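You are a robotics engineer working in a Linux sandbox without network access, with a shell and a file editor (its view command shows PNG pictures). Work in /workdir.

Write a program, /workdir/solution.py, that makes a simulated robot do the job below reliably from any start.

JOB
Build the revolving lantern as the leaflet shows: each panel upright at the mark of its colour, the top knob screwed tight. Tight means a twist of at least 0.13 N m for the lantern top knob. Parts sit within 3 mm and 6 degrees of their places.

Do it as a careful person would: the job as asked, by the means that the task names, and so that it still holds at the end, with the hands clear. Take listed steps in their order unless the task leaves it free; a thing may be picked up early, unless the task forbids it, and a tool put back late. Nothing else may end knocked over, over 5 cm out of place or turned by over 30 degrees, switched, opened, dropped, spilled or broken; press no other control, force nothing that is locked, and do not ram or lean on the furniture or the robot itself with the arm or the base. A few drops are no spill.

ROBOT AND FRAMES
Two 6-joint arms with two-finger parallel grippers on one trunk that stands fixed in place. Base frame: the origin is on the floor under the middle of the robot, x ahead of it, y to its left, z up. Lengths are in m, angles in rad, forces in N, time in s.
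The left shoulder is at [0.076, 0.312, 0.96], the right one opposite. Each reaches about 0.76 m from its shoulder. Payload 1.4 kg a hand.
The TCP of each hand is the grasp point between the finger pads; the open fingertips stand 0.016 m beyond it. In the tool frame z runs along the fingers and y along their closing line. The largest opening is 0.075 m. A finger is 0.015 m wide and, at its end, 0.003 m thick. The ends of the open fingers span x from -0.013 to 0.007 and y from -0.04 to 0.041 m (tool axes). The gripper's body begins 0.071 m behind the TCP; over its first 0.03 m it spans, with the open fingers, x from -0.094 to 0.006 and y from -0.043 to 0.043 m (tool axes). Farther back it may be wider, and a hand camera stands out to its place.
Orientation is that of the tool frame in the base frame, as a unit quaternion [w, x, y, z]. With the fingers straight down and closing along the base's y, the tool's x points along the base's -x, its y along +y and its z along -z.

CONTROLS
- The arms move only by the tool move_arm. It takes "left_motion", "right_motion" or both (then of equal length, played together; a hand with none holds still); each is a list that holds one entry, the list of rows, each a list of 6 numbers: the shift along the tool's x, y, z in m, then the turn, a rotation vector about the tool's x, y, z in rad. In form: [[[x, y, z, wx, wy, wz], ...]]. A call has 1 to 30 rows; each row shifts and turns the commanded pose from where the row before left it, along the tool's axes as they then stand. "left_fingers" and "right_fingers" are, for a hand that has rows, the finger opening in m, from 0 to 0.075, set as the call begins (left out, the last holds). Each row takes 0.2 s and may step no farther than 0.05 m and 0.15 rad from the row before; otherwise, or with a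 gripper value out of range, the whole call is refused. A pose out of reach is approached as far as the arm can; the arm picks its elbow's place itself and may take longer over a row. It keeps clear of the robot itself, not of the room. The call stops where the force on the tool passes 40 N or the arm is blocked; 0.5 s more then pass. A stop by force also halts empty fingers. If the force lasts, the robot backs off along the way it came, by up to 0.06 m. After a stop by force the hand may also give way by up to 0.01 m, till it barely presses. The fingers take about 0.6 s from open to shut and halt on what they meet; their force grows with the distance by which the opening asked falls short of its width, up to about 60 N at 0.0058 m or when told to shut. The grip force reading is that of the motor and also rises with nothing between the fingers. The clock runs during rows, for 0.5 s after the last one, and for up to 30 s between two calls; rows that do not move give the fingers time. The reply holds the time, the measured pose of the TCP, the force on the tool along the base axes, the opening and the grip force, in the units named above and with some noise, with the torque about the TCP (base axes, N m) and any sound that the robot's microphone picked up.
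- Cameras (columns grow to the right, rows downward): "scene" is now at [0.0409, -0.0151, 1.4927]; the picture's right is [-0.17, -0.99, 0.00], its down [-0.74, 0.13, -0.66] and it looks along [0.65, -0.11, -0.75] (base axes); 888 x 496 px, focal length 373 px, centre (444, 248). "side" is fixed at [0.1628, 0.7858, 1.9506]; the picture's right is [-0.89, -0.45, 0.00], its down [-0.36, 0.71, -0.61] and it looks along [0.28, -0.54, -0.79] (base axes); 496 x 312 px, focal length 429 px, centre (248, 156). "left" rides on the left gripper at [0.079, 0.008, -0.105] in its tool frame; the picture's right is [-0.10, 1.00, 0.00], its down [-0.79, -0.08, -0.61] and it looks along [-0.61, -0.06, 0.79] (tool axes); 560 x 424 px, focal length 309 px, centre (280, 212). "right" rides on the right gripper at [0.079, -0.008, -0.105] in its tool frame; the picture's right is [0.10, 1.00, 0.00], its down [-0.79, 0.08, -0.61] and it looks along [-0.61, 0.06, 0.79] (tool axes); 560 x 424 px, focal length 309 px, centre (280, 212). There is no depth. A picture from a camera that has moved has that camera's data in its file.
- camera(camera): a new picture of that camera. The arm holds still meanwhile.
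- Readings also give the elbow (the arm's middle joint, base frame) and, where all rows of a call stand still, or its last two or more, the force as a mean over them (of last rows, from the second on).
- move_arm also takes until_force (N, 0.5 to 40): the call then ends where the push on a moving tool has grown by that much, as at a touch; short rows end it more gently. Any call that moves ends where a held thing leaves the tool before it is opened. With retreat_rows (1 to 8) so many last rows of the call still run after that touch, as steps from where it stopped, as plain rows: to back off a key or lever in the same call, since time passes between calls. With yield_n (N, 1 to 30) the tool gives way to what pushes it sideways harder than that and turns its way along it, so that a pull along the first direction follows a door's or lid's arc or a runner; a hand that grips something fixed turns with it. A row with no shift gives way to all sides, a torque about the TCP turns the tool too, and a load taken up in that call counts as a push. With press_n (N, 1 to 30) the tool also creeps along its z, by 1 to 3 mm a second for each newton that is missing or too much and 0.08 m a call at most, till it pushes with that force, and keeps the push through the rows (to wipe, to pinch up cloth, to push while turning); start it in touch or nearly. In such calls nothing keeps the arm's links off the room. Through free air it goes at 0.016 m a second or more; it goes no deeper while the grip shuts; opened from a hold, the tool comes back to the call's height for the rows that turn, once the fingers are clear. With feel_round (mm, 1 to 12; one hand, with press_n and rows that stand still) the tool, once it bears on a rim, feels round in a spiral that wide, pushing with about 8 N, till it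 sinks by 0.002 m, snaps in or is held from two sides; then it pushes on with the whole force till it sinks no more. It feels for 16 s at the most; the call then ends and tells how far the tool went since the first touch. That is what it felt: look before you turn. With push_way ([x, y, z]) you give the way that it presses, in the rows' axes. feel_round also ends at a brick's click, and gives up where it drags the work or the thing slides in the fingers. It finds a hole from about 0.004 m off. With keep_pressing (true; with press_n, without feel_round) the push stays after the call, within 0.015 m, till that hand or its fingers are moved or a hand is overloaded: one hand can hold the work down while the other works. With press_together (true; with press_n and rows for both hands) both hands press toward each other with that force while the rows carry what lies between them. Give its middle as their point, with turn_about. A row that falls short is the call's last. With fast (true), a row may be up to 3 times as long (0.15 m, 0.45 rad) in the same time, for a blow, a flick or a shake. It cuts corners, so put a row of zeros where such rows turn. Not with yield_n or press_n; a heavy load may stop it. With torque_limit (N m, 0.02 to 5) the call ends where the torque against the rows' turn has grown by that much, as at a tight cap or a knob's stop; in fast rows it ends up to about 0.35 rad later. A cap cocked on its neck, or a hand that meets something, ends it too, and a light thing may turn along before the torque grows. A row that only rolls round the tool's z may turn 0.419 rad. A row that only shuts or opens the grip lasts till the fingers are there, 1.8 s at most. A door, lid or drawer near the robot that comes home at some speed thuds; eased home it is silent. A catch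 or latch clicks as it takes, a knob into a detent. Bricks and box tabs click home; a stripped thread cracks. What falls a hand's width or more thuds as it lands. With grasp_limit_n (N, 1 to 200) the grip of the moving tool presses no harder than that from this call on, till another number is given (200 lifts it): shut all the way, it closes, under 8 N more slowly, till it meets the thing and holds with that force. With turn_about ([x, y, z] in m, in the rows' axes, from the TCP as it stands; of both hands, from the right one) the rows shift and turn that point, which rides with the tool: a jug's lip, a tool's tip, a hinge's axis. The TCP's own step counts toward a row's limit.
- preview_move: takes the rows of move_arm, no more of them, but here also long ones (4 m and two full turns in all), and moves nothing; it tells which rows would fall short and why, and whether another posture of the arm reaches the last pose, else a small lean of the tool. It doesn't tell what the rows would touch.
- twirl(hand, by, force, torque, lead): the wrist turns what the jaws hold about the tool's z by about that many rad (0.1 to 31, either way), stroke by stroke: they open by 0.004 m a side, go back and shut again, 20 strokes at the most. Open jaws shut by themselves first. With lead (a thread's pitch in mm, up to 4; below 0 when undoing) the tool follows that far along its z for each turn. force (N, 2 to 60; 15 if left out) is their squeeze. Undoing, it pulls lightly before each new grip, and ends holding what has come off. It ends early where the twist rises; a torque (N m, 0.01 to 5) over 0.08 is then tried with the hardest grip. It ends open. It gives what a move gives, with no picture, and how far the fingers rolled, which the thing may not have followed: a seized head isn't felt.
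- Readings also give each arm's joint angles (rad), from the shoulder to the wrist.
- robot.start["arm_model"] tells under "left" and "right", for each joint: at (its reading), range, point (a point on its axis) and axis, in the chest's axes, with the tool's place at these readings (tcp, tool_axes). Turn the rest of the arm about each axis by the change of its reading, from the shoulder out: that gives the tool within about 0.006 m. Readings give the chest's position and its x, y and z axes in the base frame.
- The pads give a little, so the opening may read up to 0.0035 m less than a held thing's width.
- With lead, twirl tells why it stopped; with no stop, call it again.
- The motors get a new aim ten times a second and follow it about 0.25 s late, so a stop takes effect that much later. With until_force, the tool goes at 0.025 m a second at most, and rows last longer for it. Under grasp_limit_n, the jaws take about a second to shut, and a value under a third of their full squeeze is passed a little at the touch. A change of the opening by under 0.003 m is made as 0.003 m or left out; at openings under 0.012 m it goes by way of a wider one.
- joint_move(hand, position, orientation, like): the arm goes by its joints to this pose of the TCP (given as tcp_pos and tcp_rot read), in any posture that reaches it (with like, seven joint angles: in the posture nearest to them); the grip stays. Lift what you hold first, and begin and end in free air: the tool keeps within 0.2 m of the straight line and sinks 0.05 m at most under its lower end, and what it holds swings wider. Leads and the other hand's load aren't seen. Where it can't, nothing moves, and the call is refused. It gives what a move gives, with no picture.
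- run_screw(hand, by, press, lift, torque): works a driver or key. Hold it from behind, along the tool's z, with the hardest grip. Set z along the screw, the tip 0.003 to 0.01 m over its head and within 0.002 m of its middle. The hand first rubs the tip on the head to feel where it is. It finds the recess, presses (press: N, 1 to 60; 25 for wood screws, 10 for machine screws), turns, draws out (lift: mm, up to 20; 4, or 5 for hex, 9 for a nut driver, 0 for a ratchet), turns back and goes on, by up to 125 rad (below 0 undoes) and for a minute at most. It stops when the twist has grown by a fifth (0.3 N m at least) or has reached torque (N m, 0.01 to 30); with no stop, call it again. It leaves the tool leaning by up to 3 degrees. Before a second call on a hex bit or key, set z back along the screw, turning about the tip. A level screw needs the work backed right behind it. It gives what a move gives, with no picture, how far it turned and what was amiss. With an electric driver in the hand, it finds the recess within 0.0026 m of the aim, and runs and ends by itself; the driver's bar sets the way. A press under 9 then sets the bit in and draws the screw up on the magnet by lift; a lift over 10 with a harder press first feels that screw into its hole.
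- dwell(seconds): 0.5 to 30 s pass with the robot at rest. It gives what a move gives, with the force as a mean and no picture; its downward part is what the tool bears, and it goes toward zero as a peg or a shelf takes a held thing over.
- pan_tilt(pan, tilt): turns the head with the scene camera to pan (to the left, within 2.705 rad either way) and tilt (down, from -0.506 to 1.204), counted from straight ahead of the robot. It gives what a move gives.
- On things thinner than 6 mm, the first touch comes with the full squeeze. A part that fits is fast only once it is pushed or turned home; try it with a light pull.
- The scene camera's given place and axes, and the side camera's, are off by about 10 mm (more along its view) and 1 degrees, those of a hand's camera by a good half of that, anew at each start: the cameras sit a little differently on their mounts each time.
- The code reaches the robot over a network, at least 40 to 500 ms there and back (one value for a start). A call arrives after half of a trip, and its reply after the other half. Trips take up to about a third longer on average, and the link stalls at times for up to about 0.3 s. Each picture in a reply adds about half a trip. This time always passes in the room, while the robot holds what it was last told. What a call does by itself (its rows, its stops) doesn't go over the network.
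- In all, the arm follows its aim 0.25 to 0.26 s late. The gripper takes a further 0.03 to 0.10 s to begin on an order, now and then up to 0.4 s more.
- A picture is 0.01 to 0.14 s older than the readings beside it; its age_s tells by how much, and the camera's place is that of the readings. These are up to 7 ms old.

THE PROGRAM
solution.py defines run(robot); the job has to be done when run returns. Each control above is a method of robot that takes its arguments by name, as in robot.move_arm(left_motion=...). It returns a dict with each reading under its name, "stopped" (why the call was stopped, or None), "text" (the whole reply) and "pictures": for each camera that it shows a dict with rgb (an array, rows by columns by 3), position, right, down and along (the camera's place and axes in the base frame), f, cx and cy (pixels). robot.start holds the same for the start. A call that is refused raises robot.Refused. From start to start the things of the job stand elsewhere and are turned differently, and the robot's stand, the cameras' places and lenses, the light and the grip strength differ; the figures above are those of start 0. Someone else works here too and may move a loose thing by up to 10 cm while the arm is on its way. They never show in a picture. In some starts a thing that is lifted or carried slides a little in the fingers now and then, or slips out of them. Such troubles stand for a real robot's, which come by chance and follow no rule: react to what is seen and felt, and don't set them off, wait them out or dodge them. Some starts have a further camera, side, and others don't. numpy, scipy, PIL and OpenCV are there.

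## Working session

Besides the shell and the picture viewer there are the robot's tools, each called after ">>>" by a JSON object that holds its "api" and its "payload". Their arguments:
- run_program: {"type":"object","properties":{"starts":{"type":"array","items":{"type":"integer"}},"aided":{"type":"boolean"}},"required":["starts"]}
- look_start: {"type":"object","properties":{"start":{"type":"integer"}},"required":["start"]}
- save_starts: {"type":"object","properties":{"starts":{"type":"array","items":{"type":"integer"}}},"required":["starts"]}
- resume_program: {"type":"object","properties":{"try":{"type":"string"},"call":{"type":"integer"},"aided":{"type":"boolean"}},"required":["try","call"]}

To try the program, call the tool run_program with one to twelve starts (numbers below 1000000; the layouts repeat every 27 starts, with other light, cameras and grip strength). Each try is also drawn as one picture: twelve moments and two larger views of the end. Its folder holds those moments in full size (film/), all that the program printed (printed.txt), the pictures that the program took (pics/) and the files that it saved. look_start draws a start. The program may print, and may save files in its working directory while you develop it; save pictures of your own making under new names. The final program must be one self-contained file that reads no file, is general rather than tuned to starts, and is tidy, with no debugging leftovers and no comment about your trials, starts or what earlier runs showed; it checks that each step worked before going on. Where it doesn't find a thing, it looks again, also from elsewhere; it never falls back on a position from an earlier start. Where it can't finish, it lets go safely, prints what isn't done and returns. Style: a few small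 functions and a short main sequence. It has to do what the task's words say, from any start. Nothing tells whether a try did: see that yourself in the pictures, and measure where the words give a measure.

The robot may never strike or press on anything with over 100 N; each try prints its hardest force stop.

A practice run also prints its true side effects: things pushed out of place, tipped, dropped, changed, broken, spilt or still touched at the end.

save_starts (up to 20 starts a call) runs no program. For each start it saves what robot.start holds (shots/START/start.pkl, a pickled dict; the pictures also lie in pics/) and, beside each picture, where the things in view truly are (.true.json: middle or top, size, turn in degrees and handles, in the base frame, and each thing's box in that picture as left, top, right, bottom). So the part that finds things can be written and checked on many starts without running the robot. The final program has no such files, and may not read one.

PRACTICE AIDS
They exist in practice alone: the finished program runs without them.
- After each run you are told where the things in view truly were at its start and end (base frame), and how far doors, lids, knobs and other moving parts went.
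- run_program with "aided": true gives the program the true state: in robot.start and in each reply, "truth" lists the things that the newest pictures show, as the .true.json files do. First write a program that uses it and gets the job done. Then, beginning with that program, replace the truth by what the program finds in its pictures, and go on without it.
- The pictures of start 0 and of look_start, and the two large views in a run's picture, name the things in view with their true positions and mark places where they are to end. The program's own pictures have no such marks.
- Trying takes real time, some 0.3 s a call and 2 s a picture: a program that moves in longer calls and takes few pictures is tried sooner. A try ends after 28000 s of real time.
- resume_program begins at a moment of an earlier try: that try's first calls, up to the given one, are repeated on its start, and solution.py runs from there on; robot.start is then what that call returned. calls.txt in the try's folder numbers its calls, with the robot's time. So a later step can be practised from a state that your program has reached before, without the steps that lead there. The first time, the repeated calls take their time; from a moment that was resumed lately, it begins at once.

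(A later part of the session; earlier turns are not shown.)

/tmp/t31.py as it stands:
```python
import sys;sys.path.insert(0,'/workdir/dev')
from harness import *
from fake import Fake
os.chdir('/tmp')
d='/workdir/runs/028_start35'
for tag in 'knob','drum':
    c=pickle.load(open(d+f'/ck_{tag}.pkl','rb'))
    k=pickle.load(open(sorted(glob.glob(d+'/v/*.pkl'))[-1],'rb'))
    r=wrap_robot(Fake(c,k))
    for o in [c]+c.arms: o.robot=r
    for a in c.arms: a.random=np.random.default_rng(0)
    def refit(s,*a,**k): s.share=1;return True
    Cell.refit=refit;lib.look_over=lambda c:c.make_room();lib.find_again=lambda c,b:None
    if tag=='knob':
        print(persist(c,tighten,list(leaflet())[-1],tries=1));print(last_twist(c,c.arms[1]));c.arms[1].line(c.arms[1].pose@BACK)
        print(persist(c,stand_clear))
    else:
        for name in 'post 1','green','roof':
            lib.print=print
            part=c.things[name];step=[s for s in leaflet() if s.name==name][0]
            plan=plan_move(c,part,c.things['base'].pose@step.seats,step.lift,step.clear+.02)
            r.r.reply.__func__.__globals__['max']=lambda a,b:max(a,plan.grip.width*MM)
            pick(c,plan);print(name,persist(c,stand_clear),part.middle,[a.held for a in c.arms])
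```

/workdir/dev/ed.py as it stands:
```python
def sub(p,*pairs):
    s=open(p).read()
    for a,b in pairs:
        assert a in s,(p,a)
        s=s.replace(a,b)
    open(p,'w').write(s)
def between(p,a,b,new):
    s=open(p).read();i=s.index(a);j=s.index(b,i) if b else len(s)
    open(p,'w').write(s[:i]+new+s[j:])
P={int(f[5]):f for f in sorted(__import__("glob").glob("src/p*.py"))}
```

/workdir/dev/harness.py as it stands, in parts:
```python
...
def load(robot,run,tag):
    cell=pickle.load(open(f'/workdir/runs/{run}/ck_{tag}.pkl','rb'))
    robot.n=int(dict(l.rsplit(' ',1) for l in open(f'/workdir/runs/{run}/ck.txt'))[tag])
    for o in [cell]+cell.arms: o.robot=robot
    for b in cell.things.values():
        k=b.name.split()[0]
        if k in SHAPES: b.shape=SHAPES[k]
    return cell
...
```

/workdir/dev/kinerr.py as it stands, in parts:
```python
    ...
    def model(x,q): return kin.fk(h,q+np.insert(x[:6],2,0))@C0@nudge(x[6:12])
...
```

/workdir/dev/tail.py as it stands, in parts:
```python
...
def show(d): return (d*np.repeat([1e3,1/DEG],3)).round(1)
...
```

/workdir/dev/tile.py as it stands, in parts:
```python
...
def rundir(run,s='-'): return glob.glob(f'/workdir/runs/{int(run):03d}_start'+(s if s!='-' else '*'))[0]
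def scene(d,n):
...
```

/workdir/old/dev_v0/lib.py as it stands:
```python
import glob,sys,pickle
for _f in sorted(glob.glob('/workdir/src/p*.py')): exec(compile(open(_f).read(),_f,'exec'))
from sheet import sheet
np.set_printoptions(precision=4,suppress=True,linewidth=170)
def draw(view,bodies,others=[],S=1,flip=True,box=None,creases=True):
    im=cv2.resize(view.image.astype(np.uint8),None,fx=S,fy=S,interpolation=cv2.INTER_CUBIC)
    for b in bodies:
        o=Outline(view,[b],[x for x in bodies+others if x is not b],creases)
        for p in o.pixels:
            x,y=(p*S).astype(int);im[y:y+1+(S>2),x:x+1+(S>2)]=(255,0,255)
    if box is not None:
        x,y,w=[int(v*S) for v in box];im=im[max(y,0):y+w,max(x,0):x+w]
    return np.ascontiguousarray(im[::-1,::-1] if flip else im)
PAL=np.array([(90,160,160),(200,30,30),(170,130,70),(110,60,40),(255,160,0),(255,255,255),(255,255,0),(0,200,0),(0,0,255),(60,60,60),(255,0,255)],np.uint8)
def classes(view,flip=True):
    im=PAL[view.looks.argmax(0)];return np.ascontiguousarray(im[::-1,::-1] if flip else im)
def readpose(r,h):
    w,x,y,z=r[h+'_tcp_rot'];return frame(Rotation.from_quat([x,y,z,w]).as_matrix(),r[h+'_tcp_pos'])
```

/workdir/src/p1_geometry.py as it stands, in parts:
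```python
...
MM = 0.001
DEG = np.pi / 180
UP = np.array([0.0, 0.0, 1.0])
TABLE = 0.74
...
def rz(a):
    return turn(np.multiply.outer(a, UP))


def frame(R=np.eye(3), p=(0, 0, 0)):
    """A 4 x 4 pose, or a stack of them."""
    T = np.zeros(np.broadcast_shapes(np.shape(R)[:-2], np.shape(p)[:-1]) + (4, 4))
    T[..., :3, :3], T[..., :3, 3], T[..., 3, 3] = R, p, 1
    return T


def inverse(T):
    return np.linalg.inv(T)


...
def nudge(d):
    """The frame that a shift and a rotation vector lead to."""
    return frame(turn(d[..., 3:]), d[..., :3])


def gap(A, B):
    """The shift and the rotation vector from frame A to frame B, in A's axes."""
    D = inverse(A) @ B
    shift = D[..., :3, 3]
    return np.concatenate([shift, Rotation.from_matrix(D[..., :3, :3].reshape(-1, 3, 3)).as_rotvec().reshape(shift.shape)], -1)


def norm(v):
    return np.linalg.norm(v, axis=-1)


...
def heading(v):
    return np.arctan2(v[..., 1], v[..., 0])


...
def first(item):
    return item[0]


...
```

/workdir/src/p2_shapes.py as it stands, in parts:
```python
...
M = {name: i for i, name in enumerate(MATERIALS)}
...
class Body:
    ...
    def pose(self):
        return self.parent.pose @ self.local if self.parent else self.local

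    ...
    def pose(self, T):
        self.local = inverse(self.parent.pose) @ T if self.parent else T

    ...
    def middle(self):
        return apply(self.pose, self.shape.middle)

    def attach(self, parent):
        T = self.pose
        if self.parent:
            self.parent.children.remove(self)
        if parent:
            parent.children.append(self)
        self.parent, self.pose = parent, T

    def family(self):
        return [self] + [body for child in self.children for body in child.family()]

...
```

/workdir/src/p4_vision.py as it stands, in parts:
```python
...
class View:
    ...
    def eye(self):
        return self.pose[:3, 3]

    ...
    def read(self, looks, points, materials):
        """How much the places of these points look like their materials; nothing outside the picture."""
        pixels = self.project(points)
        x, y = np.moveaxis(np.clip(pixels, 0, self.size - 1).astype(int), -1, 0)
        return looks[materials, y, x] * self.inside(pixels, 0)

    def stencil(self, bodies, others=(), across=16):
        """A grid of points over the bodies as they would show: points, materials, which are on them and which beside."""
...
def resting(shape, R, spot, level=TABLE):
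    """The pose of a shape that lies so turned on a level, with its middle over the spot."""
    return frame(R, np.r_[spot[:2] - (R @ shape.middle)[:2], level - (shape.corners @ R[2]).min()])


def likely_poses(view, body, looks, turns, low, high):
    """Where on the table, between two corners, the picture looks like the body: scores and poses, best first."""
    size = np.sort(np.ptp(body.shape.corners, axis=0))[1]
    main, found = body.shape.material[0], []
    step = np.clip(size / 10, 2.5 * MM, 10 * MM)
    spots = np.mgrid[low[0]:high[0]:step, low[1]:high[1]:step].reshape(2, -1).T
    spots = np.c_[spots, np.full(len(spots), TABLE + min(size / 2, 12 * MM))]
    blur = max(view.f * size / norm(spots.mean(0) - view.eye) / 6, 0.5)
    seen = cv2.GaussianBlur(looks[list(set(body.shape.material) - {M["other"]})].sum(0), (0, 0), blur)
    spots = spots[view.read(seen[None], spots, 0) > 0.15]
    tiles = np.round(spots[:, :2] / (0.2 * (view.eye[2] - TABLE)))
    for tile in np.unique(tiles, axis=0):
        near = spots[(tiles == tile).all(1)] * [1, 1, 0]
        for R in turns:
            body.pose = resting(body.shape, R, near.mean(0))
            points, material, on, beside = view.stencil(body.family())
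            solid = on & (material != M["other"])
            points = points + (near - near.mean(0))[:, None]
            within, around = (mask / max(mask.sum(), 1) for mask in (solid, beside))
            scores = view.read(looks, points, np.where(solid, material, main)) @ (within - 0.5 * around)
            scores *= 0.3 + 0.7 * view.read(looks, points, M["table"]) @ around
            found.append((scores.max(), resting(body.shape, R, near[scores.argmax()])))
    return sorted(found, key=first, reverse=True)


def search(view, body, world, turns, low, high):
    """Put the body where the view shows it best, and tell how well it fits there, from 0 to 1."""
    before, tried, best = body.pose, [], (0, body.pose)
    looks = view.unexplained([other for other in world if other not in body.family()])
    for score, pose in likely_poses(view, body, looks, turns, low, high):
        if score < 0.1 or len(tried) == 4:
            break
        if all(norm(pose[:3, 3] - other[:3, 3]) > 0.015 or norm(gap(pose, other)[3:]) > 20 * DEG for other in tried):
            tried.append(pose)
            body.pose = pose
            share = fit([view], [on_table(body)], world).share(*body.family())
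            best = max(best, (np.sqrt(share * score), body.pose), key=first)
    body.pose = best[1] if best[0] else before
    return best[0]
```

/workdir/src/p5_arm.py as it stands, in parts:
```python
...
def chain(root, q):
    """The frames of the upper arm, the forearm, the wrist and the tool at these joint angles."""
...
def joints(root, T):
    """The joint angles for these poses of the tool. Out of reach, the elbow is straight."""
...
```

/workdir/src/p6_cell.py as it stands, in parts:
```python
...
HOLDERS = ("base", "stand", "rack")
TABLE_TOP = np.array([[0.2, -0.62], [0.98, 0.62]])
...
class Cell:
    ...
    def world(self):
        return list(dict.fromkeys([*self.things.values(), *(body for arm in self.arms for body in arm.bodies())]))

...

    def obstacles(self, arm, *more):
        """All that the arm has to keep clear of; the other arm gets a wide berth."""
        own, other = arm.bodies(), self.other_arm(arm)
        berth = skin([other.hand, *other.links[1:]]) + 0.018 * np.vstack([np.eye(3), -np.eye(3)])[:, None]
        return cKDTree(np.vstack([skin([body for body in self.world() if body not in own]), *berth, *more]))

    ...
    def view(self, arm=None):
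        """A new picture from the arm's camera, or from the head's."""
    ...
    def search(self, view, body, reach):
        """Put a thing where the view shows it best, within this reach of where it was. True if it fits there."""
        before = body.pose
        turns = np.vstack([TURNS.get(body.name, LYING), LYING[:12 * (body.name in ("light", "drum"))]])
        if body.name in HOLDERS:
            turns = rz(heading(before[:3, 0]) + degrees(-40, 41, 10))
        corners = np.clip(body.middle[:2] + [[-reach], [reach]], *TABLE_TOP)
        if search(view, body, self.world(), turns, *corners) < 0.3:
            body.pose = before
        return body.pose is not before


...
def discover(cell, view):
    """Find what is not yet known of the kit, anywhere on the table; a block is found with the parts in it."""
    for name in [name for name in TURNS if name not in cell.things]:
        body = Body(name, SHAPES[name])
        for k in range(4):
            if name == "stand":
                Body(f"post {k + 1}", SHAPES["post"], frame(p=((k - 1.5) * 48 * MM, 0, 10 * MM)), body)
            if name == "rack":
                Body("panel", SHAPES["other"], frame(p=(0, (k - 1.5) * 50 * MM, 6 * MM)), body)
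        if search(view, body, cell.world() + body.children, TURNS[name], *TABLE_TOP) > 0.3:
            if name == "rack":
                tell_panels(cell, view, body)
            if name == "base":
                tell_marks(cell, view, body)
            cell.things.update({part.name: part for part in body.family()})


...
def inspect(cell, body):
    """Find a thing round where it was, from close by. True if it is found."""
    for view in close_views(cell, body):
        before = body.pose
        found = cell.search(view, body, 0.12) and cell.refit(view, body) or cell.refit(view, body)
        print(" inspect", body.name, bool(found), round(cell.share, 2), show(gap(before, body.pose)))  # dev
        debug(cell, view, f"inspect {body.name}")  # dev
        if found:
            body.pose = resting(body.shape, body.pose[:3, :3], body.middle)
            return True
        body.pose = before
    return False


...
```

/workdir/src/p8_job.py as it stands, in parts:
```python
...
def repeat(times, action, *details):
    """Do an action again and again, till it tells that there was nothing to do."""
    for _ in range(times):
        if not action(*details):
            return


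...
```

```bash
cd /workdir; cat > /tmp/e3.py <<'EOF'
import sys;sys.path.insert(0,'dev')
from ed import *
between(P[4],'def likely_poses','def search','''def level_at(spots, blocks):
    """How high a thing rests with its middle over these spots: on one of the blocks, or on the table."""
    level = np.full(np.shape(spots)[:-1], TABLE)
    for block in blocks:
        size = block.shape.solids[0][1].max(0)
        level[(np.abs((spots[..., :2] - block.pose[:2, 3]) @ block.pose[:2, :2]) < size[:2]).all(-1)] = TABLE + size[2]
    return level


def likely_poses(view, body, looks, turns, area, blocks):
    """Where, between the area's two corners, the picture looks like the body at rest: scores and poses, best first."""
    size = np.sort(np.ptp(body.shape.corners, axis=0))[1]
    main, found = body.shape.material[0], []
    step = np.clip(size / 10, 2.5 * MM, 10 * MM)
    spots = np.mgrid[area[0, 0]:area[1, 0]:step, area[0, 1]:area[1, 1]:step].reshape(2, -1).T
    spots = np.c_[spots, level_at(spots, blocks)]
    blur = max(view.f * size / norm(spots.mean(0) - view.eye) / 6, 0.5)
    seen = cv2.GaussianBlur(looks[list(set(body.shape.material) - {M["other"]})].sum(0), (0, 0), blur)
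    spots = spots[view.read(seen[None], spots + min(size / 2, 12 * MM) * UP, 0) > 0.15]
    tiles = np.c_[np.round(spots[:, :2] / (0.2 * (view.eye[2] - TABLE))), spots[:, 2]]
    for tile in np.unique(tiles, axis=0):
        near = spots[(tiles == tile).all(1)]
        ground = looks[[M["table"], M["block"]] if tile[2] > TABLE else [M["table"]]].sum(0)[None]
        for R in turns:
            body.pose = resting(body.shape, R, near.mean(0), tile[2])
            points, material, on, beside = view.stencil(body.family())
            solid = on & (material != M["other"])
            points = points + (near - near.mean(0))[:, None]
            within, around = (mask / max(mask.sum(), 1) for mask in (solid, beside))
            scores = view.read(looks, points, np.where(solid, material, main)) @ (within - 0.5 * around)
            scores *= 0.3 + 0.7 * view.read(ground, points, 0) @ around
            found.append((scores.max(), resting(body.shape, R, near[scores.argmax()], tile[2])))
    return sorted(found, key=first, reverse=True)


''')
sub(P[4],("        ground = looks[[M[\"table\"], M[\"block\"]] if tile[2] > TABLE else [M[\"table\"]]].sum(0)[None]\n",""),("view.read(ground, points, 0)",'view.read(looks, points, M["table"])'),
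 ("def search(view, body, world, turns, low, high):","def search(view, body, world, turns, area, blocks=()):"),("likely_poses(view, body, looks, turns, low, high)","likely_poses(view, body, looks, turns, area, blocks)"))
sub(P[6],('''        corners = np.clip(body.middle[:2] + [[-reach], [reach]], *TABLE_TOP)
        if search(view, body, self.world(), turns, *corners) < 0.3:''','''        area = np.clip(body.middle[:2] + [[-reach], [reach]], *TABLE_TOP)
        if search(view, body, self.world(), turns, area, self.blocks_for(body)) < 0.3:'''),
 ("TURNS[name], *TABLE_TOP)","TURNS[name], TABLE_TOP)"),
 ('''    def obstacles(self''','''    def blocks_for(self, body):
        """What the body may have fallen onto."""
        return [] if body.name in HOLDERS else [self.things[name] for name in HOLDERS]

    def obstacles(self'''),
 ("body.pose = resting(body.shape, body.pose[:3, :3], body.middle)\n            return True","body.pose = resting(body.shape, body.pose[:3, :3], body.middle, level_at(body.middle, cell.blocks_for(body)))\n            return True"))
EOF
python3 /tmp/e3.py; echo 'def truth(*a): pass' >> dev/lib.py
cat > /tmp/t40.py <<'EOF'
import sys;sys.path.insert(0,'/workdir/dev')
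from tile import *
d=rundir(30,'37')
for n in (178,179,181,184,185,187,189,192,195):
    k,v,c=scene(d,n);b=c.things['roof'];b.attach(None)
    t=[t for t in k['truth'] if t['name']=='lantern roof']
    b.pose=resting(b.shape,np.eye(3),b.middle+[.03,.02,0])
    ok=c.search(v,b,.12);m=c.refit(v,b)
    print(n,ok,bool(m),round(c.share,2),b.middle,level_at(b.middle,c.blocks_for(b)),t[0]['centre'] if t else None)
EOF
cd dev; python3 /tmp/t40.py; python3 /tmp/t31.py 2>&1 | tail -5
```

```text
178 True True 0.94 [0.4017 0.21   0.7741] 0.764 [0.375, 0.222, 0.776]
179 True True 0.9 [0.4009 0.2119 0.7766] 0.764 [0.375, 0.222, 0.776]
181 True True 0.96 [0.4006 0.2089 0.7754] 0.764 [0.375, 0.222, 0.776]
184 True True 0.96 [0.4023 0.2111 0.7736] 0.764 [0.375, 0.222, 0.776]
185 True True 0.96 [0.3991 0.2096 0.7742] 0.764 [0.375, 0.222, 0.776]
187 True True 0.96 [0.401  0.2088 0.7747] 0.764 [0.375, 0.222, 0.776]
189 True True 0.97 [0.4022 0.2113 0.774 ] 0.764 [0.375, 0.222, 0.776]
192 True True 0.96 [0.4023 0.2104 0.7741] 0.764 [0.375, 0.222, 0.776]
195 True True 0.99 [0.4007 0.2112 0.7736] 0.764 [0.375, 0.222, 0.776]
    ~~~~~~~~~^^^^^^^^^^^^^^^^^^^^^^^^^^^^^^^^^^^^^^^^^^^^^^^^^^^^^^^^^^^^^^^^^^^^^^^^^^^^^^^^^^^^^^^^^^^^^^^^
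  File "/workdir/src/p7_handling.py", line 114, in reach_for
    cell.failed_grasps.append(planned)
    ^^^^^^^^^^^^^^^^^^
AttributeError: 'Cell' object has no attribute 'failed_grasps'
```

```bash
cd /workdir; grep -v "^  sight\|^  poke\|^ \[\|^  down" runs/030_start37/log.txt | cut -c1-170 | head -60; cat dev/spy.py; sed -n 1,25p /tmp/t31.py
```

```text
== raise_arms  ok: call 3, view 0, 8 s, cpu 5
Trying again: the base is not to be seen where it was.
calibration 5.0 [array([-1.8, -0.5, -0. , -6.6, -0.2,  0.8]), array([-2.9, -0.1,  0.8, -1.7, -0. ,  2.3])] [0.5581 0.0404 0.74  ] -121.55589974886423
head [  0.8 -18.2   4.    0.5   1.1   3.1]
 inspect stand True 0.83 [ 0.3  0.8 -1.7  1.7  0.2  0.3]
 inspect rack False 0.37 [-30.   -7.6 -10.7  -1.4   0.3   0.8]
 inspect rack True 0.81 [-2.2  3.6 -4.6  1.3  0.5  0.5]
 inspect roof True 0.99 [ -2.7  10.5 -11.6   2.    1.5   0.2]
 inspect drum True 0.93 [-3.2 -1.8 -2.1 -0.3  1.1 -1.5]
 inspect light True 0.96 [ 1.5  1.5 -2.4  0.1 -0.  -2.5]
 inspect knob True 0.91 [-1.2  2.  -3.1 -7.5  0.3 -0. ]
head [  5.1 -23.   -5.   -1.6  -0.3   0.1]
== survey  ok: call 62, view 23, 200 s, cpu 51
regrasp knob right 5 5 lean 90 [ 0.51 -0.24] False
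 reach knob right tilt 5 change [ 0.5  0.8  0.4 -0.1 -0.3 -1.4] 0.91
 inspect knob True 0.76 [-1.8 -7.4 -0.3  2.   0.1  0.1]
regrasp knob right 20 50 lean 20 [ 0.51 -0.22] False
 reach knob right tilt 20 change [-2.4  0.7  1.5 -0.2 -0.5  0.6] 0.88
 inspect knob True 0.65 [   3.4    1.1   -3.3  -20.    13.1 -111.9]
shift [155.3  15.5   0.    0.    0.   18.6] 0.01
 reach base left tilt 40 change [-2.9  0.3  2.  -0.4 -0.1 -0.1] 0.78
["left hand out of reach, approached as far as the arm can: row 4 (row 4: the arm can't take that pose from this posture; short by 0.008 m and 0.0 rad)"]
Trying again: the left arm stopped: out of reach.
 inspect base True 0.97 [11.7 14.9  9.8  8.2 -5.4 -0.5]
 reach light right tilt 5 change [-2.9  0.2  1.4 -0.1 -0.1  2.2] 0.77
['right hand out of reach, approached as far as the arm can: row 5 (row 5: the arm would meet the other arm; short by 0.003 m and 0.0 rad)']
Trying again: the right arm stopped: out of reach.
  TRUE base [0.465, -0.069, 0.83] -101.0 0 [  0. 180.]
  TRUE light [ -0. -25.] 26.0 0 [18. 49.]
== try_step light ok: call 154, view 43, 413 s, cpu 85
shift [  -0.9 -130.9   -0.9    0.6   -0.2    7.8] 0.01
 reach base right tilt 20 change [ 0.  -2.1  1.7  0.6 -0.3  0.1] 0.93
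 inspect base True 0.92 [ 1.2  1.7 -1.1 -0.2  0.3 -1.3]
 reach drum right tilt 25 change [ 1.9  0.9  3.9  1.  -0.   2. ] 0.87
  TRUE base [0.326, -0.055, 0.83] -94.0 0 [  0. 180.]
  TRUE drum [-0.  1.] 116.0 0 [ 62. 130.]
== try_step drum ok: call 214, view 58, 522 s, cpu 98
 reach post 1 left tilt 35 change [ 2.5  1.3  3.4 -0.1 -0.8 -0.3] 0.86
Trying again: the post 1 does not go in.
  TRUE base [0.327, -0.055, 0.83] -94.0 0 [  0. 180.]
== try_step post 1 ok: call 332, view 83, 720 s, cpu 116
 reach post 2 left tilt 20 change [ 0.1 -0.6  0.5  0.1  0.5  0.4] 0.87
  TRUE base [0.327, -0.055, 0.83] -94.0 0 [  0. 180.]
== try_step post 2 ok: call 365, view 92, 783 s, cpu 129
 reach post 3 left tilt 15 change [ 1.8 -0.5 -0.7 -0.1 -0.4  0.7] 0.89
  TRUE base [0.327, -0.055, 0.83] -94.0 0 [  0. 180.]
== try_step post 3 ok: call 403, view 105, 860 s, cpu 147
 reach post 4 left tilt 20 change [-0.9  0.  -0.  -0.2  0.1 -0.1] 0.92
  TRUE base [0.327, -0.055, 0.83] -94.0 0 [  0. 180.]
  TRUE post [ 56. -56.] 269.0 0 [ 10. 158.]
  TRUE post [-55. -56.] 270.0 0 [ 10. 158.]
  TRUE post [-56.  55.] -1.0 0 [ 10. 158.]
  TRUE post [56. 56.] 269.0 0 [ 10. 158.]
== try_step post 4 ok: call 439, view 116, 927 s, cpu 156
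 reach green right tilt 35 change [ 2.7  2.   7.9  1.2  0.  -0.6] 0.86
  TRUE base [0.327, -0.055, 0.83] -94.0 0 [  0. 180.]
  TRUE green [-1. 56.] 0.0 1 [ 24. 143.]
== try_step green ok: call 493, view 129, 1014 s, cpu 166
 reach yellow right tilt 30 change [-0.6 -0.6  0.4 -0.3 -0.1  0. ] 0.83
  TRUE base [0.327, -0.055, 0.83] -94.0 0 [  0. 180.]
"""records pictures, model state and calls of a run for later study"""
import pickle,time,numpy as np
class Spy:
    def __init__(s,robot): s.r=robot;s.start=robot.start;s.Refused=robot.Refused;s.n=0;s.truth=None;s.t=0
    def __getattr__(s,name):
        f=getattr(s.r,name)
        def g(**k):
            r=f(**k);s.n+=1;s.last=r
            if name=='move_arm': s.move=r
            if r.get('truth'): s.truth=r['truth']
            s.t=r.get('time_s',s.t)
            return r
        return g
import sys;sys.path.insert(0,'/workdir/dev')
from harness import *
from fake import Fake
os.chdir('/tmp')
d='/workdir/runs/028_start35'
for tag in 'knob','drum':
    c=pickle.load(open(d+f'/ck_{tag}.pkl','rb'))
    k=pickle.load(open(sorted(glob.glob(d+'/v/*.pkl'))[-1],'rb'))
    r=wrap_robot(Fake(c,k))
    for o in [c]+c.arms: o.robot=r
    for a in c.arms: a.random=np.random.default_rng(0)
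    def refit(s,*a,**k): s.share=1;return True
    Cell.refit=refit;lib.look_over=lambda c:c.make_room();lib.find_again=lambda c,b:None
    if tag=='knob':
        print(persist(c,tighten,list(leaflet())[-1],tries=1));print(last_twist(c,c.arms[1]));c.arms[1].line(c.arms[1].pose@BACK)
        print(persist(c,stand_clear))
    else:
        for name in 'post 1','green','roof':
            lib.print=print
            part=c.things[name];step=[s for s in leaflet() if s.name==name][0]
            plan=plan_move(c,part,c.things['base'].pose@step.seats,step.lift,step.clear+.02)
            r.r.reply.__func__.__globals__['max']=lambda a,b:max(a,plan.grip.width*MM)
            pick(c,plan);print(name,persist(c,stand_clear),part.middle,[a.held for a in c.arms])
```

```bash
cd /workdir/dev; cat > /tmp/t41.py <<'EOF'
import sys;sys.path.insert(0,'/workdir/dev')
from tile import *
for s in sys.argv[2].split(','):
  d=rundir(sys.argv[1],s);print(d)
  for n in eval(sys.argv[3]):
    try: k=pickle.load(open(f'{d}/v/{n:03d}.pkl','rb'))
    except: continue
    B={n:T for n,T,p in k['bodies']};t=[t for t in k['truth'] or [] if t['name']=='lantern base']
    if t and 'base' in B: print(k['label'][:22].ljust(22),B['base'][:3,3].round(3),round(heading(B['base'][:3,0])/DEG,1),t[0]['centre'],t[0]['yaw'],[(o/DEG).round(1).tolist() for o in k['offsets']])
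EOF
python3 /tmp/t41.py 30 37 'list(range(0,24))+[60,100,150]'; python3 /tmp/t41.py 30 32,39,43 '[12,13,14,60,100]'
```

```text
/workdir/runs/030_start37
0 survey call 4        [ 0.53  -0.012  0.736] -118.6 [0.538, -0.01, 0.83] -120.0 [[0.0, 0.0, 0.0, 0.0, 0.0, 0.0], [0.0, 0.0, 0.0, 0.0, 0.0, 0.0]]
1 calibrate call 6     [0.509 0.001 0.711] -119.1 [0.538, -0.01, 0.83] -120.0 [[0.0, 0.0, 0.0, 0.0, 0.0, 0.0], [0.0, 0.0, 0.0, 0.0, 0.0, 0.0]]
2 calibrate call 8     [ 0.562 -0.017  0.735] -122.4 [0.538, -0.01, 0.83] -120.0 [[-0.0, -0.3, -0.5, -5.2, -1.2, 3.2], [0.0, -0.0, 0.0, 0.0, -0.0, -0.0]]
3 calibrate call 11    [ 0.57  -0.016  0.74 ] -120.3 [0.536, 0.061, 0.83] -119.0 [[-0.0, -0.3, -0.3, -6.5, -0.4, 1.0], [0.0, -0.0, -0.0, 0.0, -0.0, 0.0]]
4 survey call 13       [0.526 0.059 0.736] -118.3 [0.536, 0.061, 0.83] -119.0 [[-0.0, -0.3, -0.3, -6.5, -0.4, 1.0], [0.0, -0.0, -0.0, 0.0, -0.0, 0.0]]
5 calibrate call 15    [0.566 0.056 0.74 ] -119.7 [0.536, 0.061, 0.83] -119.0 [[-0.0, -0.3, -0.3, -6.5, -0.4, 1.0], [0.0, -0.0, -0.0, 0.0, -0.0, 0.0]]
6 calibrate call 17    [0.532 0.056 0.72 ] -125.9 [0.536, 0.061, 0.83] -119.0 [[-0.0, -0.2, -0.4, -2.0, -0.8, 8.4], [0.0, 0.0, 0.0, 0.0, -0.0, -0.0]]
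7 calibrate call 19    [0.567 0.053 0.738] -120.0 [0.536, 0.061, 0.83] -119.0 [[0.0, -0.0, -0.8, -5.9, -0.5, 1.4], [-0.0, -0.0, 0.0, 0.0, -0.0, 0.0]]
8 calibrate call 22    [0.567 0.06  0.738] -119.2 [0.536, 0.061, 0.83] -119.0 [[-0.0, -0.5, -0.1, -6.5, -0.4, 0.9], [0.0, 0.0, 0.0, 0.0, 0.0, -0.0]]
9 calibrate call 25    [0.565 0.055 0.74 ] -119.9 [0.536, 0.061, 0.83] -119.0 [[-0.0, -0.1, -0.6, -6.4, -0.3, 0.7], [0.0, -0.0, -0.0, -0.0, 0.0, -0.0]]
10 calibrate call 28   [0.532 0.062 0.737] -116.8 [0.536, 0.061, 0.83] -119.0 [[-0.0, -0.3, -0.4, -6.4, -0.2, 0.6], [-0.0, -0.0, 0.0, 0.0, 0.0, 0.0]]
11 calibrate call 30   [0.557 0.046 0.741] -120.9 [0.536, 0.061, 0.83] -119.0 [[-1.4, -0.4, -0.2, -6.5, -0.2, 0.7], [-2.7, 0.9, -1.2, -0.8, 0.1, 1.9]]
12 calibrate call 33   [0.56  0.041 0.741] -121.8 [0.536, 0.061, 0.83] -119.0 [[-1.7, -0.4, -0.2, -6.5, -0.2, 0.7], [-2.9, 0.3, -0.1, -1.4, 0.1, 2.0]]
13 calibrate call 35   [0.56  0.043 0.738] -121.3 [0.536, 0.061, 0.83] -119.0 [[-1.6, -0.4, -0.1, -6.5, -0.2, 0.7], [-2.8, 0.3, 0.2, -1.7, -0.0, 2.0]]
14 calibrate call 38   [0.561 0.043 0.741] -121.8 [0.536, 0.061, 0.83] -119.0 [[-1.7, -0.5, -0.1, -6.6, -0.2, 0.8], [-2.8, 0.1, 0.4, -1.6, 0.0, 2.2]]
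15 survey call 41      [0.558 0.04  0.74 ] -121.6 [0.536, 0.061, 0.83] -119.0 [[-1.8, -0.5, -0.0, -6.6, -0.2, 0.8], [-2.9, -0.1, 0.8, -1.7, -0.0, 2.3]]
16 inspect stand call  [0.558 0.04  0.74 ] -121.6 [0.536, 0.061, 0.83] -119.0 [[-1.8, -0.5, -0.0, -6.6, -0.2, 0.8], [-2.9, -0.1, 0.8, -1.7, -0.0, 2.3]]
17 inspect rack call 4 [0.558 0.04  0.74 ] -121.6 [0.536, 0.061, 0.83] -119.0 [[-1.8, -0.5, -0.0, -6.6, -0.2, 0.8], [-2.9, -0.1, 0.8, -1.7, -0.0, 2.3]]
18 inspect rack call 4 [0.558 0.04  0.74 ] -121.6 [0.536, 0.061, 0.83] -119.0 [[-1.8, -0.5, -0.0, -6.6, -0.2, 0.8], [-2.9, -0.1, 0.8, -1.7, -0.0, 2.3]]
19 inspect roof call 5 [0.558 0.04  0.74 ] -121.6 [0.536, 0.061, 0.83] -119.0 [[-1.8, -0.5, -0.0, -6.6, -0.2, 0.8], [-2.9, -0.1, 0.8, -1.7, -0.0, 2.3]]
20 inspect drum call 5 [0.558 0.04  0.74 ] -121.6 [0.536, 0.061, 0.83] -119.0 [[-1.8, -0.5, -0.0, -6.6, -0.2, 0.8], [-2.9, -0.1, 0.8, -1.7, -0.0, 2.3]]
21 inspect light call  [0.558 0.04  0.74 ] -121.6 [0.536, 0.061, 0.83] -119.0 [[-1.8, -0.5, -0.0, -6.6, -0.2, 0.8], [-2.9, -0.1, 0.8, -1.7, -0.0, 2.3]]
22 inspect knob call 6 [0.558 0.04  0.74 ] -121.6 [0.536, 0.061, 0.83] -119.0 [[-1.8, -0.5, -0.0, -6.6, -0.2, 0.8], [-2.9, -0.1, 0.8, -1.7, -0.0, 2.3]]
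23 look over call 63   [0.558 0.04  0.74 ] -121.6 [0.536, 0.061, 0.83] -119.0 [[-1.8, -0.5, -0.0, -6.6, -0.2, 0.8], [-2.9, -0.1, 0.8, -1.7, -0.0, 2.3]]
60 watch call 227      [ 0.343 -0.066  0.739] -96.1 [0.326, -0.055, 0.83] -94.0 [[-1.8, -0.5, -0.0, -6.6, -0.2, 0.8], [-2.9, -0.1, 0.8, -1.7, -0.0, 2.3]]
100 sight post 3 call  [ 0.345 -0.07   0.739] -95.9 [0.327, -0.055, 0.83] -94.0 [[-1.8, -0.5, -0.0, -6.6, -0.2, 0.8], [-2.9, -0.1, 0.8, -1.7, -0.0, 2.3]]
150 sight blue call 57 [ 0.344 -0.068  0.74 ] -96.5 [0.327, -0.055, 0.83] -94.0 [[-1.8, -0.5, -0.0, -6.6, -0.2, 0.8], [-2.9, -0.1, 0.8, -1.7, -0.0, 2.3]]
/workdir/runs/030_start32
12 inspect stand call  [0.493 0.011 0.74 ] 26.5 [0.492, 0.013, 0.83] 27.0 [[-1.4, 0.1, 0.1, -0.6, 3.2, 0.5], [0.3, 0.5, -0.3, 1.4, -2.6, -0.8]]
13 inspect rack call 3 [0.493 0.011 0.74 ] 26.5 [0.492, 0.013, 0.83] 27.0 [[-1.4, 0.1, 0.1, -0.6, 3.2, 0.5], [0.3, 0.5, -0.3, 1.4, -2.6, -0.8]]
14 inspect roof call 3 [0.493 0.011 0.74 ] 26.5 [0.492, 0.013, 0.83] 27.0 [[-1.4, 0.1, 0.1, -0.6, 3.2, 0.5], [0.3, 0.5, -0.3, 1.4, -2.6, -0.8]]
60 sight post 1 call 2 [0.42  0.085 0.738] -4.7 [0.418, 0.086, 0.83] -4.0 [[-1.4, 0.1, 0.1, -0.6, 3.2, 0.5], [0.3, 0.5, -0.3, 1.4, -2.6, -0.8]]
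100 sight green call 3 [0.417 0.084 0.74 ] -5.8 [0.418, 0.086, 0.83] -4.0 [[-1.4, 0.1, 0.1, -0.6, 3.2, 0.5], [0.3, 0.5, -0.3, 1.4, -2.6, -0.8]]
/workdir/runs/030_start39
12 inspect stand call  [ 0.405 -0.119  0.74 ] 92.2 [0.403, -0.124, 0.83] 91.0 [[1.1, 0.8, 0.2, 2.2, 2.6, -2.0], [0.3, 0.4, -0.4, -0.6, 0.2, -0.2]]
13 inspect rack call 3 [ 0.405 -0.119  0.74 ] 92.2 [0.403, -0.124, 0.83] 91.0 [[1.1, 0.8, 0.2, 2.2, 2.6, -2.0], [0.3, 0.4, -0.4, -0.6, 0.2, -0.2]]
14 inspect roof call 3 [ 0.405 -0.119  0.74 ] 92.2 [0.403, -0.124, 0.83] 91.0 [[1.1, 0.8, 0.2, 2.2, 2.6, -2.0], [0.3, 0.4, -0.4, -0.6, 0.2, -0.2]]
/workdir/runs/030_start43
12 inspect stand call  [0.535 0.05  0.74 ] -74.7 [0.529, 0.052, 0.83] -74.0 [[-0.5, -0.5, 0.5, -1.8, 1.1, 2.8], [-1.1, 0.3, -0.2, 0.5, 1.5, -0.5]]
13 inspect rack call 3 [0.535 0.05  0.74 ] -74.7 [0.529, 0.052, 0.83] -74.0 [[-0.5, -0.5, 0.5, -1.8, 1.1, 2.8], [-1.1, 0.3, -0.2, 0.5, 1.5, -0.5]]
14 inspect roof call 3 [0.535 0.05  0.74 ] -74.7 [0.529, 0.052, 0.83] -74.0 [[-0.5, -0.5, 0.5, -1.8, 1.1, 2.8], [-1.1, 0.3, -0.2, 0.5, 1.5, -0.5]]
60 sight post 1 call 2 [0.419 0.105 0.738] -94.2 [0.41, 0.104, 0.829] -93.0 [[-0.5, -0.5, 0.5, -1.8, 1.1, 2.8], [-1.1, 0.3, -0.2, 0.5, 1.5, -0.5]]
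100 sight green call 3 [0.418 0.106 0.739] -93.4 [0.41, 0.104, 0.829] -93.0 [[-0.5, -0.5, 0.5, -1.8, 1.1, 2.8], [-1.1, 0.3, -0.2, 0.5, 1.5, -0.5]]
```

```bash
cd /workdir/dev; cat > /tmp/t42.py <<'EOF'
import sys;sys.path.insert(0,'/workdir/dev')
from tile import *
ROOT=[np.array([.06,.3,.96]),np.array([.06,-.3,.96])]
def data(d,labels=('calibrate',)):
    out=[];ks=[]
    for l in open(d+'/views.txt'):
        n,lab=l.split()[:2]
        if lab in labels: ks.append(pickle.load(open(f'{d}/v/{int(n):03d}.pkl','rb')))
    for k in ks:
        B={n:T for n,T,p in k['bodies']};t=[t for t in k['truth'] or [] if t['name']=='lantern base']
        if not t or 'offsets' not in k: continue
        tr=frame(rz(t[0]['yaw']*DEG),[*t[0]['centre'][:2],TABLE])
        a=int(np.argmin([norm(chain(ROOT[i],k['arms'][i][0])[-1][:3,3]-k['pose'][:3,3]) for i in (0,1)]))
        out.append((k['label'],a,k['arms'][a][0]-k['offsets'][a],inverse(k['pose'])@B['base'],tr,k['arms'][a][2]))
    return out
if __name__=='__main__':
  for d in sorted(glob.glob(f'/workdir/runs/{sys.argv[1]}')):
    print(d)
    for lab,a,q,seen,tr,mount in data(d):
        read=chain(ROOT[a],q)[-1];true=tr@inverse(seen)@inverse(mount)
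        print(lab[:14].ljust(14),a,(q/DEG).round().astype(int),'tool',show(gap(read,true)),'world',((true-read)[:3,3]*1e3).round(), 'dq',((joints(ROOT[a],true)-q)/DEG).round(1))
EOF
python3 /tmp/t42.py '030*'
```

```text
/workdir/runs/030_start32
1 calibrate ca 0 [ -7  12  87  66 -29  -8] tool [ 2.3  4.1  2.9 -3.  -0.4  1.5] world [-1.  2. -5.] dq [-1.1 -0.8  1.1 -0.8  3.3  0.3]
2 calibrate ca 0 [-42   6 116  23  14 -86] tool [ 1.6  0.4 -0.   0.4 -2.9  1.2] world [-1. -1. -1.] dq [-1.8 -0.1  0.5 -0.5  3.9 -0.1]
3 calibrate ca 0 [  1   3 141  -5 -49 -89] tool [-1.3  4.8  6.2 -0.2 -2.7  1.3] world [-0. -4. -7.] dq [-1.6 -0.8  1.3 -1.6  3.8 -0.3]
4 calibrate ca 0 [-49   6 137  -5  25 111] tool [ 1.2  1.9 -5.3  0.8  2.6  1. ] world [-2.  0.  5.] dq [-1.5  0.1 -0.3  0.5  3.6 -0.1]
5 calibrate ca 0 [-66  46  64  76  50  96] tool [  3.5   6.5 -10.6  -0.6   3.1   0.5] world [ -3. -10.   8.] dq [-1.2  1.1 -1.9  0.9  2.9 -0.3]
6 calibrate ca 1 [ 14  24  72  72  26 -32] tool [ 5.9 -3.6 -0.7  0.9  2.6 -0.9] world [-1. -6. -3.] dq [ 0.2  1.  -1.4  2.2 -2.2 -1.5]
7 calibrate ca 1 [ 64   6 102  44 -27 113] tool [-3.4 -4.5  1.5 -0.  -2.5 -2.4] world [-0. -5. -3.] dq [ 0.8  0.4 -0.1  1.1 -2.7 -1.2]
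8 calibrate ca 1 [ 36  18 149 -47  -3 109] tool [-4.2 -6.9  4.   0.6 -2.3 -1.6] world [ 1. -2. -9.] dq [ 0.8  0.9 -0.3  0.8 -2.7 -1.1]
9 calibrate ca 1 [  42  -16  139   11  -10 -106] tool [ 3.1  5.   0.4 -2.2  1.5 -1.7] world [ 1. -5. -3.] dq [ 0.3  0.7 -0.5  1.5 -2.3 -1.2]
10 calibrate c 1 [ 66  67  45  75 -51 -28] tool [-0.1 -5.3 -3.4  2.2  1.6 -2.3] world [2. 3. 5.] dq [ 0.5  1.9 -3.   2.4 -2.6 -1. ]
/workdir/runs/030_start37
1 calibrate ca 0 [-13  15  85  62 -27 -14] tool [ 5.2 -5.4 -7.6  1.8 -6.2  4.1] world [-7. -1.  8.] dq [-0.3 -7.6  8.4 -8.3 -0.1  0.4]
2 calibrate ca 0 [ -34    2  126   15    1 -110] tool [ 16.3  -0.7 -23.9   6.7   2.5   0.8] world [-16.  -8.  23.] dq [-3.  -6.8  6.  -6.3  2.  -1.3]
3 calibrate ca 0 [-52  15 128   3  31 108] tool [ 24.8 -49.4 -32.8  -5.2   2.2  -3.5] world [-23.  57.  18.] dq [  3.5 -15.5  17.6 -10.2  -1.8   3. ]
5 calibrate ca 0 [  2  29  76  77 -38 -28] tool [ 6.8  8.6 -2.2  3.2 -5.3  5. ] world [-10.   4.  -1.] dq [  0.8  -8.4  11.4 -10.2  -0.4   1.2]
6 calibrate ca 0 [ -5  -3 114  43 -22  92] tool [ -5.8   2.1 -19.4  -6.3   0.2   2.8] world [-7.  2. 19.] dq [ 0.4 -7.3  5.4 -4.7 -0.3  0.7]
7 calibrate ca 0 [-53  20 135  -8  40  96] tool [ -6.5   4.8 -26.   -5.    0.4  -4.1] world [-20. -10.  15.] dq [-4.3 -3.8  3.8 -3.5  2.5 -4.3]
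8 calibrate ca 0 [ -46   14  107   40   27 -104] tool [ 18.1  -3.  -23.3   6.3   1.3  -2.3] world [-17. -20.  15.] dq [-4.5 -4.6  4.8 -5.3  2.1 -3.6]
9 calibrate ca 0 [-62  58  74  68  62 104] tool [-13.    3.1 -20.8  -2.5   0.6  -6.1] world [-22. -11.  -2.] dq [-3.2 -0.3  1.2 -0.6 -1.  -7.8]
10 calibrate c 1 [18 31 66 64 26  4] tool [ 1.7  0.  -1.7 -0.  -1.2  2. ] world [-2. -1.  1.] dq [-0.3 -1.9  3.  -2.3  0.   2.2]
11 calibrate c 1 [ 67  57  46  73 -50 -62] tool [-3.3  6.7  0.6  0.5  0.2  3.4] world [-5. -2. -5.] dq [ 0.4 -1.   3.2 -2.1 -0.4  3.6]
12 calibrate c 1 [ 61  32  99  16 -43 106] tool [ 1.9 -3.3 -3.5 -1.3 -0.1  2.7] world [-5. -0. -1.] dq [ 0.8 -0.9  2.9 -3.1 -1.   2.5]
13 calibrate c 1 [ 19  38 115 -23  35  98] tool [ 1.5  0.5 -6.8 -0.8 -0.1  2. ] world [-3. -4.  5.] dq [-0.3 -1.4  2.2 -1.6 -0.   2.3]
14 calibrate c 1 [ 41  20 137 -33  -4 -67] tool [ 1.6  3.5 -7.2  0.7 -0.4  2.3] world [-6. -5.  1.] dq [-0.1 -1.4  2.3 -1.7  0.1  2.2]
/workdir/runs/030_start39
1 calibrate ca 0 [-22  16 100  52 -41   0] tool [ 2.2  9.  -0.5 -2.6  2.4 -3.9] world [ 2.  7. -6.] dq [ 0.4  2.3 -2.4  3.7  2.4 -1.3]
2 calibrate ca 0 [ -63   17  110   20   17 -101] tool [-12.6   9.5  10.7  -2.2  -3.2  -0.5] world [  9.  11. -12.] dq [ 0.8  1.3 -0.1  1.5  2.3 -0.7]
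3 calibrate ca 0 [-69 -28 139  26  20  62] tool [17.4 -7.9  3.8  1.3  3.5 -0.5] world [  8.  15. -10.] dq [2.  0.5 1.1 0.8 1.1 0.1]
4 calibrate ca 0 [-89  20  88  61  45 106] tool [  2.3 -10.8   7.2   2.9   2.5   0.6] world [ 9.  9. -3.] dq [ 0.6  0.4  1.6  0.5  3.1 -0.9]
5 calibrate ca 0 [-62  46  46  75  11 -56] tool [-2.5 12.3  8.6 -4.2 -0.9 -1.3] world [ 6. 11. -9.] dq [ 0.3  1.4 -0.8  2.5  3.  -1.7]
6 calibrate ca 1 [ -9 -17 119  68  32   7] tool [ 1.8 -1.1 -2.7 -0.4 -0.9  0.4] world [-3. -2.  1.] dq [-1.  -1.3  0.7  0.1  0.5 -0.2]
7 calibrate ca 1 [ 2 28 79 79 27 90] tool [-2.6  1.6 -1.5 -1.2  0.6  0.5] world [ 2. -3. -0.] dq [-0.6 -0.9  1.5 -1.7  0.5  0.4]
8 calibrate ca 1 [ 53  37  77  78 -31  43] tool [ 2.1  5.1  1.7  0.1 -0.4  1.4] world [-2.  3. -4.] dq [ 0.5  0.2  0.7 -0.8 -0.2  1.9]
9 calibrate ca 1 [ 45   2 118  44 -22  41] tool [ 3.9  1.8 -0.5  0.1 -0.7  0.7] world [-4.  2. -1.] dq [ 1.  -0.5  1.  -0.5 -0.8  1.5]
10 calibrate c 1 [ 69 -41 141  57 -40 -86] tool [-4.6 -0.5 -4.3  0.2  0.8  0.4] world [-6.  3.  1.] dq [ 3.3  1.2 -0.4  1.7 -2.   4.3]
/workdir/runs/030_start43
1 calibrate ca 0 [ -4  15  84  68 -30  -4] tool [ 2.6  1.9 -0.2 -1.  -1.6  3.7] world [-2.  2. -1.] dq [-0.5 -2.3  2.6 -2.3  1.2  2.3]
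2 calibrate ca 0 [ -31    8  120   16    4 -110] tool [ 4.1  2.9 -4.5  2.4 -0.8  2.8] world [-6. -3.  3.] dq [-1.6 -1.7  2.2 -2.5  2.5  1.7]
3 calibrate ca 0 [-12 -19 146  11 -19  48] tool [-2.2 -0.8 -4.9 -1.9 -0.2  3.3] world [-3.  0.  5.] dq [-1.4 -2.9  1.9 -1.   2.1  1.7]
4 calibrate ca 0 [-67  13 125  24  54  60] tool [-3.5  1.8 -8.8 -1.8  1.2  1.5] world [-7. -5.  4.] dq [-2.   0.6 -0.3  0.8  2.6 -0.6]
5 calibrate ca 0 [-62  68  56  75  62  58] tool [-5.6  1.9 -5.6 -1.2  1.5  0.7] world [-4. -7. -2.] dq [-1.   1.8 -1.9  1.5  1.6 -0.9]
6 calibrate ca 1 [32 18 83 55  7 -1] tool [ 5.4 -2.7 -2.  -1.2  0.4  0.1] world [-3. -5. -1.] dq [-1.  -0.8  1.2  0.1  1.6 -0.8]
7 calibrate ca 1 [ 29  54  34  77  14 -42] tool [ 2.5  1.  -0.5 -1.3 -0.1  0. ] world [-2. -2. -0.] dq [-0.5  0.6 -1.2  1.5  1.2 -0.6]
8 calibrate ca 1 [  67   57   67   48  -59 -103] tool [-4.8  3.7  6.9 -0.4 -1.6 -0.8] world [ 2. -5. -7.] dq [-0.6 -0.3  1.2 -0.4  1.6 -0.7]
9 calibrate ca 1 [ 39  26 135 -39  -8 109] tool [-1.7 -5.7 -1.4  0.9  1.1 -0.5] world [-4. -2. -4.] dq [-0.6  0.2  0.7 -0.5  1.8 -0.8]
10 calibrate c 1 [ 20  -7 138   4  19 -71] tool [ 2.7  3.8 -2.7 -0.8 -1.   0.1] world [-4. -4. -2.] dq [-1.3 -0.6  0.5  0.9  2.1 -1.1]
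```

```bash
cd /workdir/dev; ls /workdir/runs/*/views.txt | wc -l; cat > /tmp/t43.py <<'EOF'
import sys;sys.path.insert(0,'/tmp')
from t42 import *
def fitm(D,a,model,n,prior):
    def res(x):
        out=[]
        for lab,_,q,seen,tr,mount in D:
            cam=model(ROOT[a],q,x[:n])@D[0][5]@nudge(x[n:n+6])
            out.append(gap(cam@seen,tr)/np.repeat([1.5e-3,.4*DEG],3))
        return np.r_[np.ravel(out),x[:n]/prior,x[n:n+6]/np.repeat([2e-3,.4*DEG],3)]
    r=least_squares(res,np.zeros(n+6),loss='soft_l1',f_scale=2,x_scale=.01)
    return r.x,np.sqrt((r.fun[:6*len(D)]**2).mean()),r.fun
def joint(root,q,x): return chain(root,q+x)[-1]
def about_tcp(root,q,x):
    A,B=chain(root,q+x[:6])[-1],chain(root,q+x[:6]+np.r_[0,0,0,x[6:8],0])[-1]
    return frame(B[:3,:3],A[:3,3])
if __name__=='__main__':
  for d in sorted(glob.glob(f'/workdir/runs/{sys.argv[1]}')):
    if not os.path.exists(d+'/views.txt'): continue
    try: A=data(d)
    except Exception as e: print(d,e);continue
    for a in 0,1:
        D=[x for x in A if x[1]==a][-5:]
        if len(D)<4: continue
        x,r,f=fitm(D,a,joint,6,.3);x2,r2,f2=fitm(D,a,about_tcp,8,np.r_[[.03]*6,.3,.3])
        print(d[-11:],a,'joint',(x[:6]/DEG).round(1),round(r,2),'| tcp',(x2[:8]/DEG).round(1),round(r2,2))
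EOF
sed -i 's/^from t42/import os\nfrom t42/' /tmp/t43.py; python3 /tmp/t43.py '0*'
```

```text
23
030_start32 0 joint [-1.3  0.1  0.4 -0.7  3.3  0.3] 0.47 | tcp [-1.2  0.2  0.1 -0.3  3.   0.3 -0.4  0.3] 0.45
030_start32 1 joint [ 0.6  0.6 -0.4  1.3 -2.6 -1.1] 0.65 | tcp [ 0.6  0.5 -0.3  1.2 -2.7 -1.1  0.1  0.1] 0.65
030_start37 0 joint [-0.7 -2.9  5.4 -8.9 -0.4  0.1] 2.61 | tcp [-0.5 -1.1  2.4 -4.7 -2.8  0.3 -3.4  2.9] 2.49
030_start37 1 joint [-0.2 -0.5  1.8 -2.1  0.1  2.3] 0.68 | tcp [-0.2 -0.4  1.4 -1.4  0.8  2.1 -0.5 -1. ] 0.54
030_start39 0 joint [ 0.6  1.  -0.2  2.2  2.5 -1.2] 0.72 | tcp [ 0.7  0.8  0.   1.9  1.9 -1.1  0.2  0.7] 0.71
030_start39 1 joint [-0.4  0.2  0.5 -1.1  0.2  0.3] 0.86 | tcp [-0.3  1.  -0.4  0.2  0.7  0.3 -1.5 -0.7] 0.74
030_start43 0 joint [-0.5 -0.9  1.4 -2.1  1.1  2.4] 1.14 | tcp [-0.4 -0.1  0.3 -0.5 -0.2  2.4 -1.4  1.9] 0.84
030_start43 1 joint [-0.7  0.1  0.3  0.4  1.7 -0.7] 0.57 | tcp [-0.7  0.2  0.1  0.8  1.7 -0.7 -0.5 -0.1] 0.51
```

```bash
cd /workdir/dev; cat > /tmp/t44.py <<'EOF'
import sys;sys.path.insert(0,'/tmp')
from t43 import *
d=rundir(30,'37');A=data(d);D=[x for i,x in enumerate(A) if x[1]==0 and i!=2]
nom=pickle.load(open(d+'/v/000.pkl','rb'))['arms'][0][2]
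for x in A: print(x[0],x[1],show(gap(nom,x[5])))
def fit2(D,model,n,prior,mp):
    def res(x):
        out=[]
        for lab,_,q,seen,tr,mount in D:
            cam=model(ROOT[0],q,x[:n])@nom@nudge(x[n:n+6])
            out.append(gap(cam@seen,tr)/np.repeat([1.5e-3,.4*DEG],3))
        return np.r_[np.ravel(out),x[:n]/prior,x[n:n+6]/mp]
    r=least_squares(res,np.zeros(n+6),x_scale=.01)
    print((r.x[:n]/DEG).round(1),'mount',show(r.x[n:]),np.sqrt((r.fun[:6*len(D)]**2).mean()).round(2));print((r.fun[:6*len(D)].reshape(-1,6)*np.repeat([1.5,.4],3)).round(1))
fit2(D,joint,6,.3,np.repeat([.05,.1],3))
fit2(D,about_tcp,8,.3,np.repeat([.05,.1],3))
def free(root,q,x): return chain(root+x[6:9],q+x[:6])[-1]
fit2(D,free,9,.3,np.repeat([.05,.1],3))
EOF
python3 /tmp/t44.py; python3 tile.py 30 37 1,2,5,6,8,9
```

```text
1 calibrate call 6 0 [ -1.4  -3.3 -12.2   0.2   0.3   0. ]
2 calibrate call 8 0 [ -1.4  -3.3 -12.2   0.2   0.3   0. ]
3 calibrate call 11 0 [ -1.3  -3.3 -12.2   0.1   0.3   0. ]
5 calibrate call 15 0 [ -2.5  -3.  -12.3   0.2   0.7  -0. ]
6 calibrate call 17 0 [ -2.5  -3.  -12.3   0.2   0.7  -0. ]
7 calibrate call 19 0 [ -2.4  -3.1 -12.3   0.1   0.7  -0. ]
8 calibrate call 22 0 [ -2.3  -3.1 -12.3   0.1   0.6   0. ]
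9 calibrate call 25 0 [ -2.   -3.2 -12.5   0.1   0.5   0. ]
10 calibrate call 28 1 [-17.1  -4.1   1.6  -0.1   6.6  -9. ]
11 calibrate call 30 1 [-17.1  -4.1   1.6  -0.1   6.6  -9. ]
12 calibrate call 33 1 [-17.   -4.1   1.6  -0.    6.6  -9. ]
13 calibrate call 35 1 [-17.3  -4.1   1.6  -0.    6.7  -9.1]
14 calibrate call 38 1 [-17.1  -4.1   1.5  -0.    6.6  -9. ]
[-0.8 -2.4  5.4 -9.4 -0.6 -0.3] mount [  0.4   6.  -30.1  -0.    0.1  -0. ] 2.37
[[ 2.3 -2.8  0.4  0.8  1.1  0.1]
 [ 1.5  4.7  3.5  0.7  0.8  0.2]
 [ 1.9 -8.2 -5.   0.7  1.1  0.6]
 [-1.8 -3.   4.2  0.7  0.9  1.1]
 [ 5.1  5.5 -3.5  0.7  0.5  0.8]
 [ 2.6 -1.7  1.4  0.3  0.8  0.4]
 [-4.7 -8.5 -4.9  0.5  0.4  0.9]]
[-0.7 -1.7  4.3 -7.6 -2.1  3.3 -1.7  2.2] mount [ -8.    6.2 -30.5  -0.    2.2  -2.9] 2.08
[[ 2.2 -1.2 -1.6  0.7  0.4 -0.2]
 [ 0.3  5.3  3.5  0.3  0.3 -0.4]
 [ 1.9 -7.4 -8.6  0.8  0.4  0.4]
 [-1.7 -3.3  5.9  0.7  0.2  0.7]
 [ 4.1  3.1  0.3  0.2  0.1  0.3]
 [ 0.8  0.1  1.8 -0.2  0.3  0.1]
 [-3.8 -8.4 -1.9 -0.1 -0.   1. ]]
[ 0.3 -0.2 -0.  -6.9 -0.3  0.4 -1.8  0.1  0. ] mount [ -0.1  -3.5 -14.9   0.1   0.1   0.1] 0.62
[[ 0.3  0.3  0.5 -0.   0.2 -0.4]
 [-0.5 -0.9 -0.3 -0.   0.2 -0.4]
 [-0.6  0.1 -0.8 -0.1  0.2  0.2]
 [ 0.6 -0.4  1.1 -0.1 -0.2  0.5]
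 [-0.4  0.2 -0.9  0.2 -0.1  0. ]
 [ 2.4 -0.4  0.9 -0.1  0.4 -0.1]
 [-1.8  1.2 -0.4  0.4  0.3  0.4]]
```

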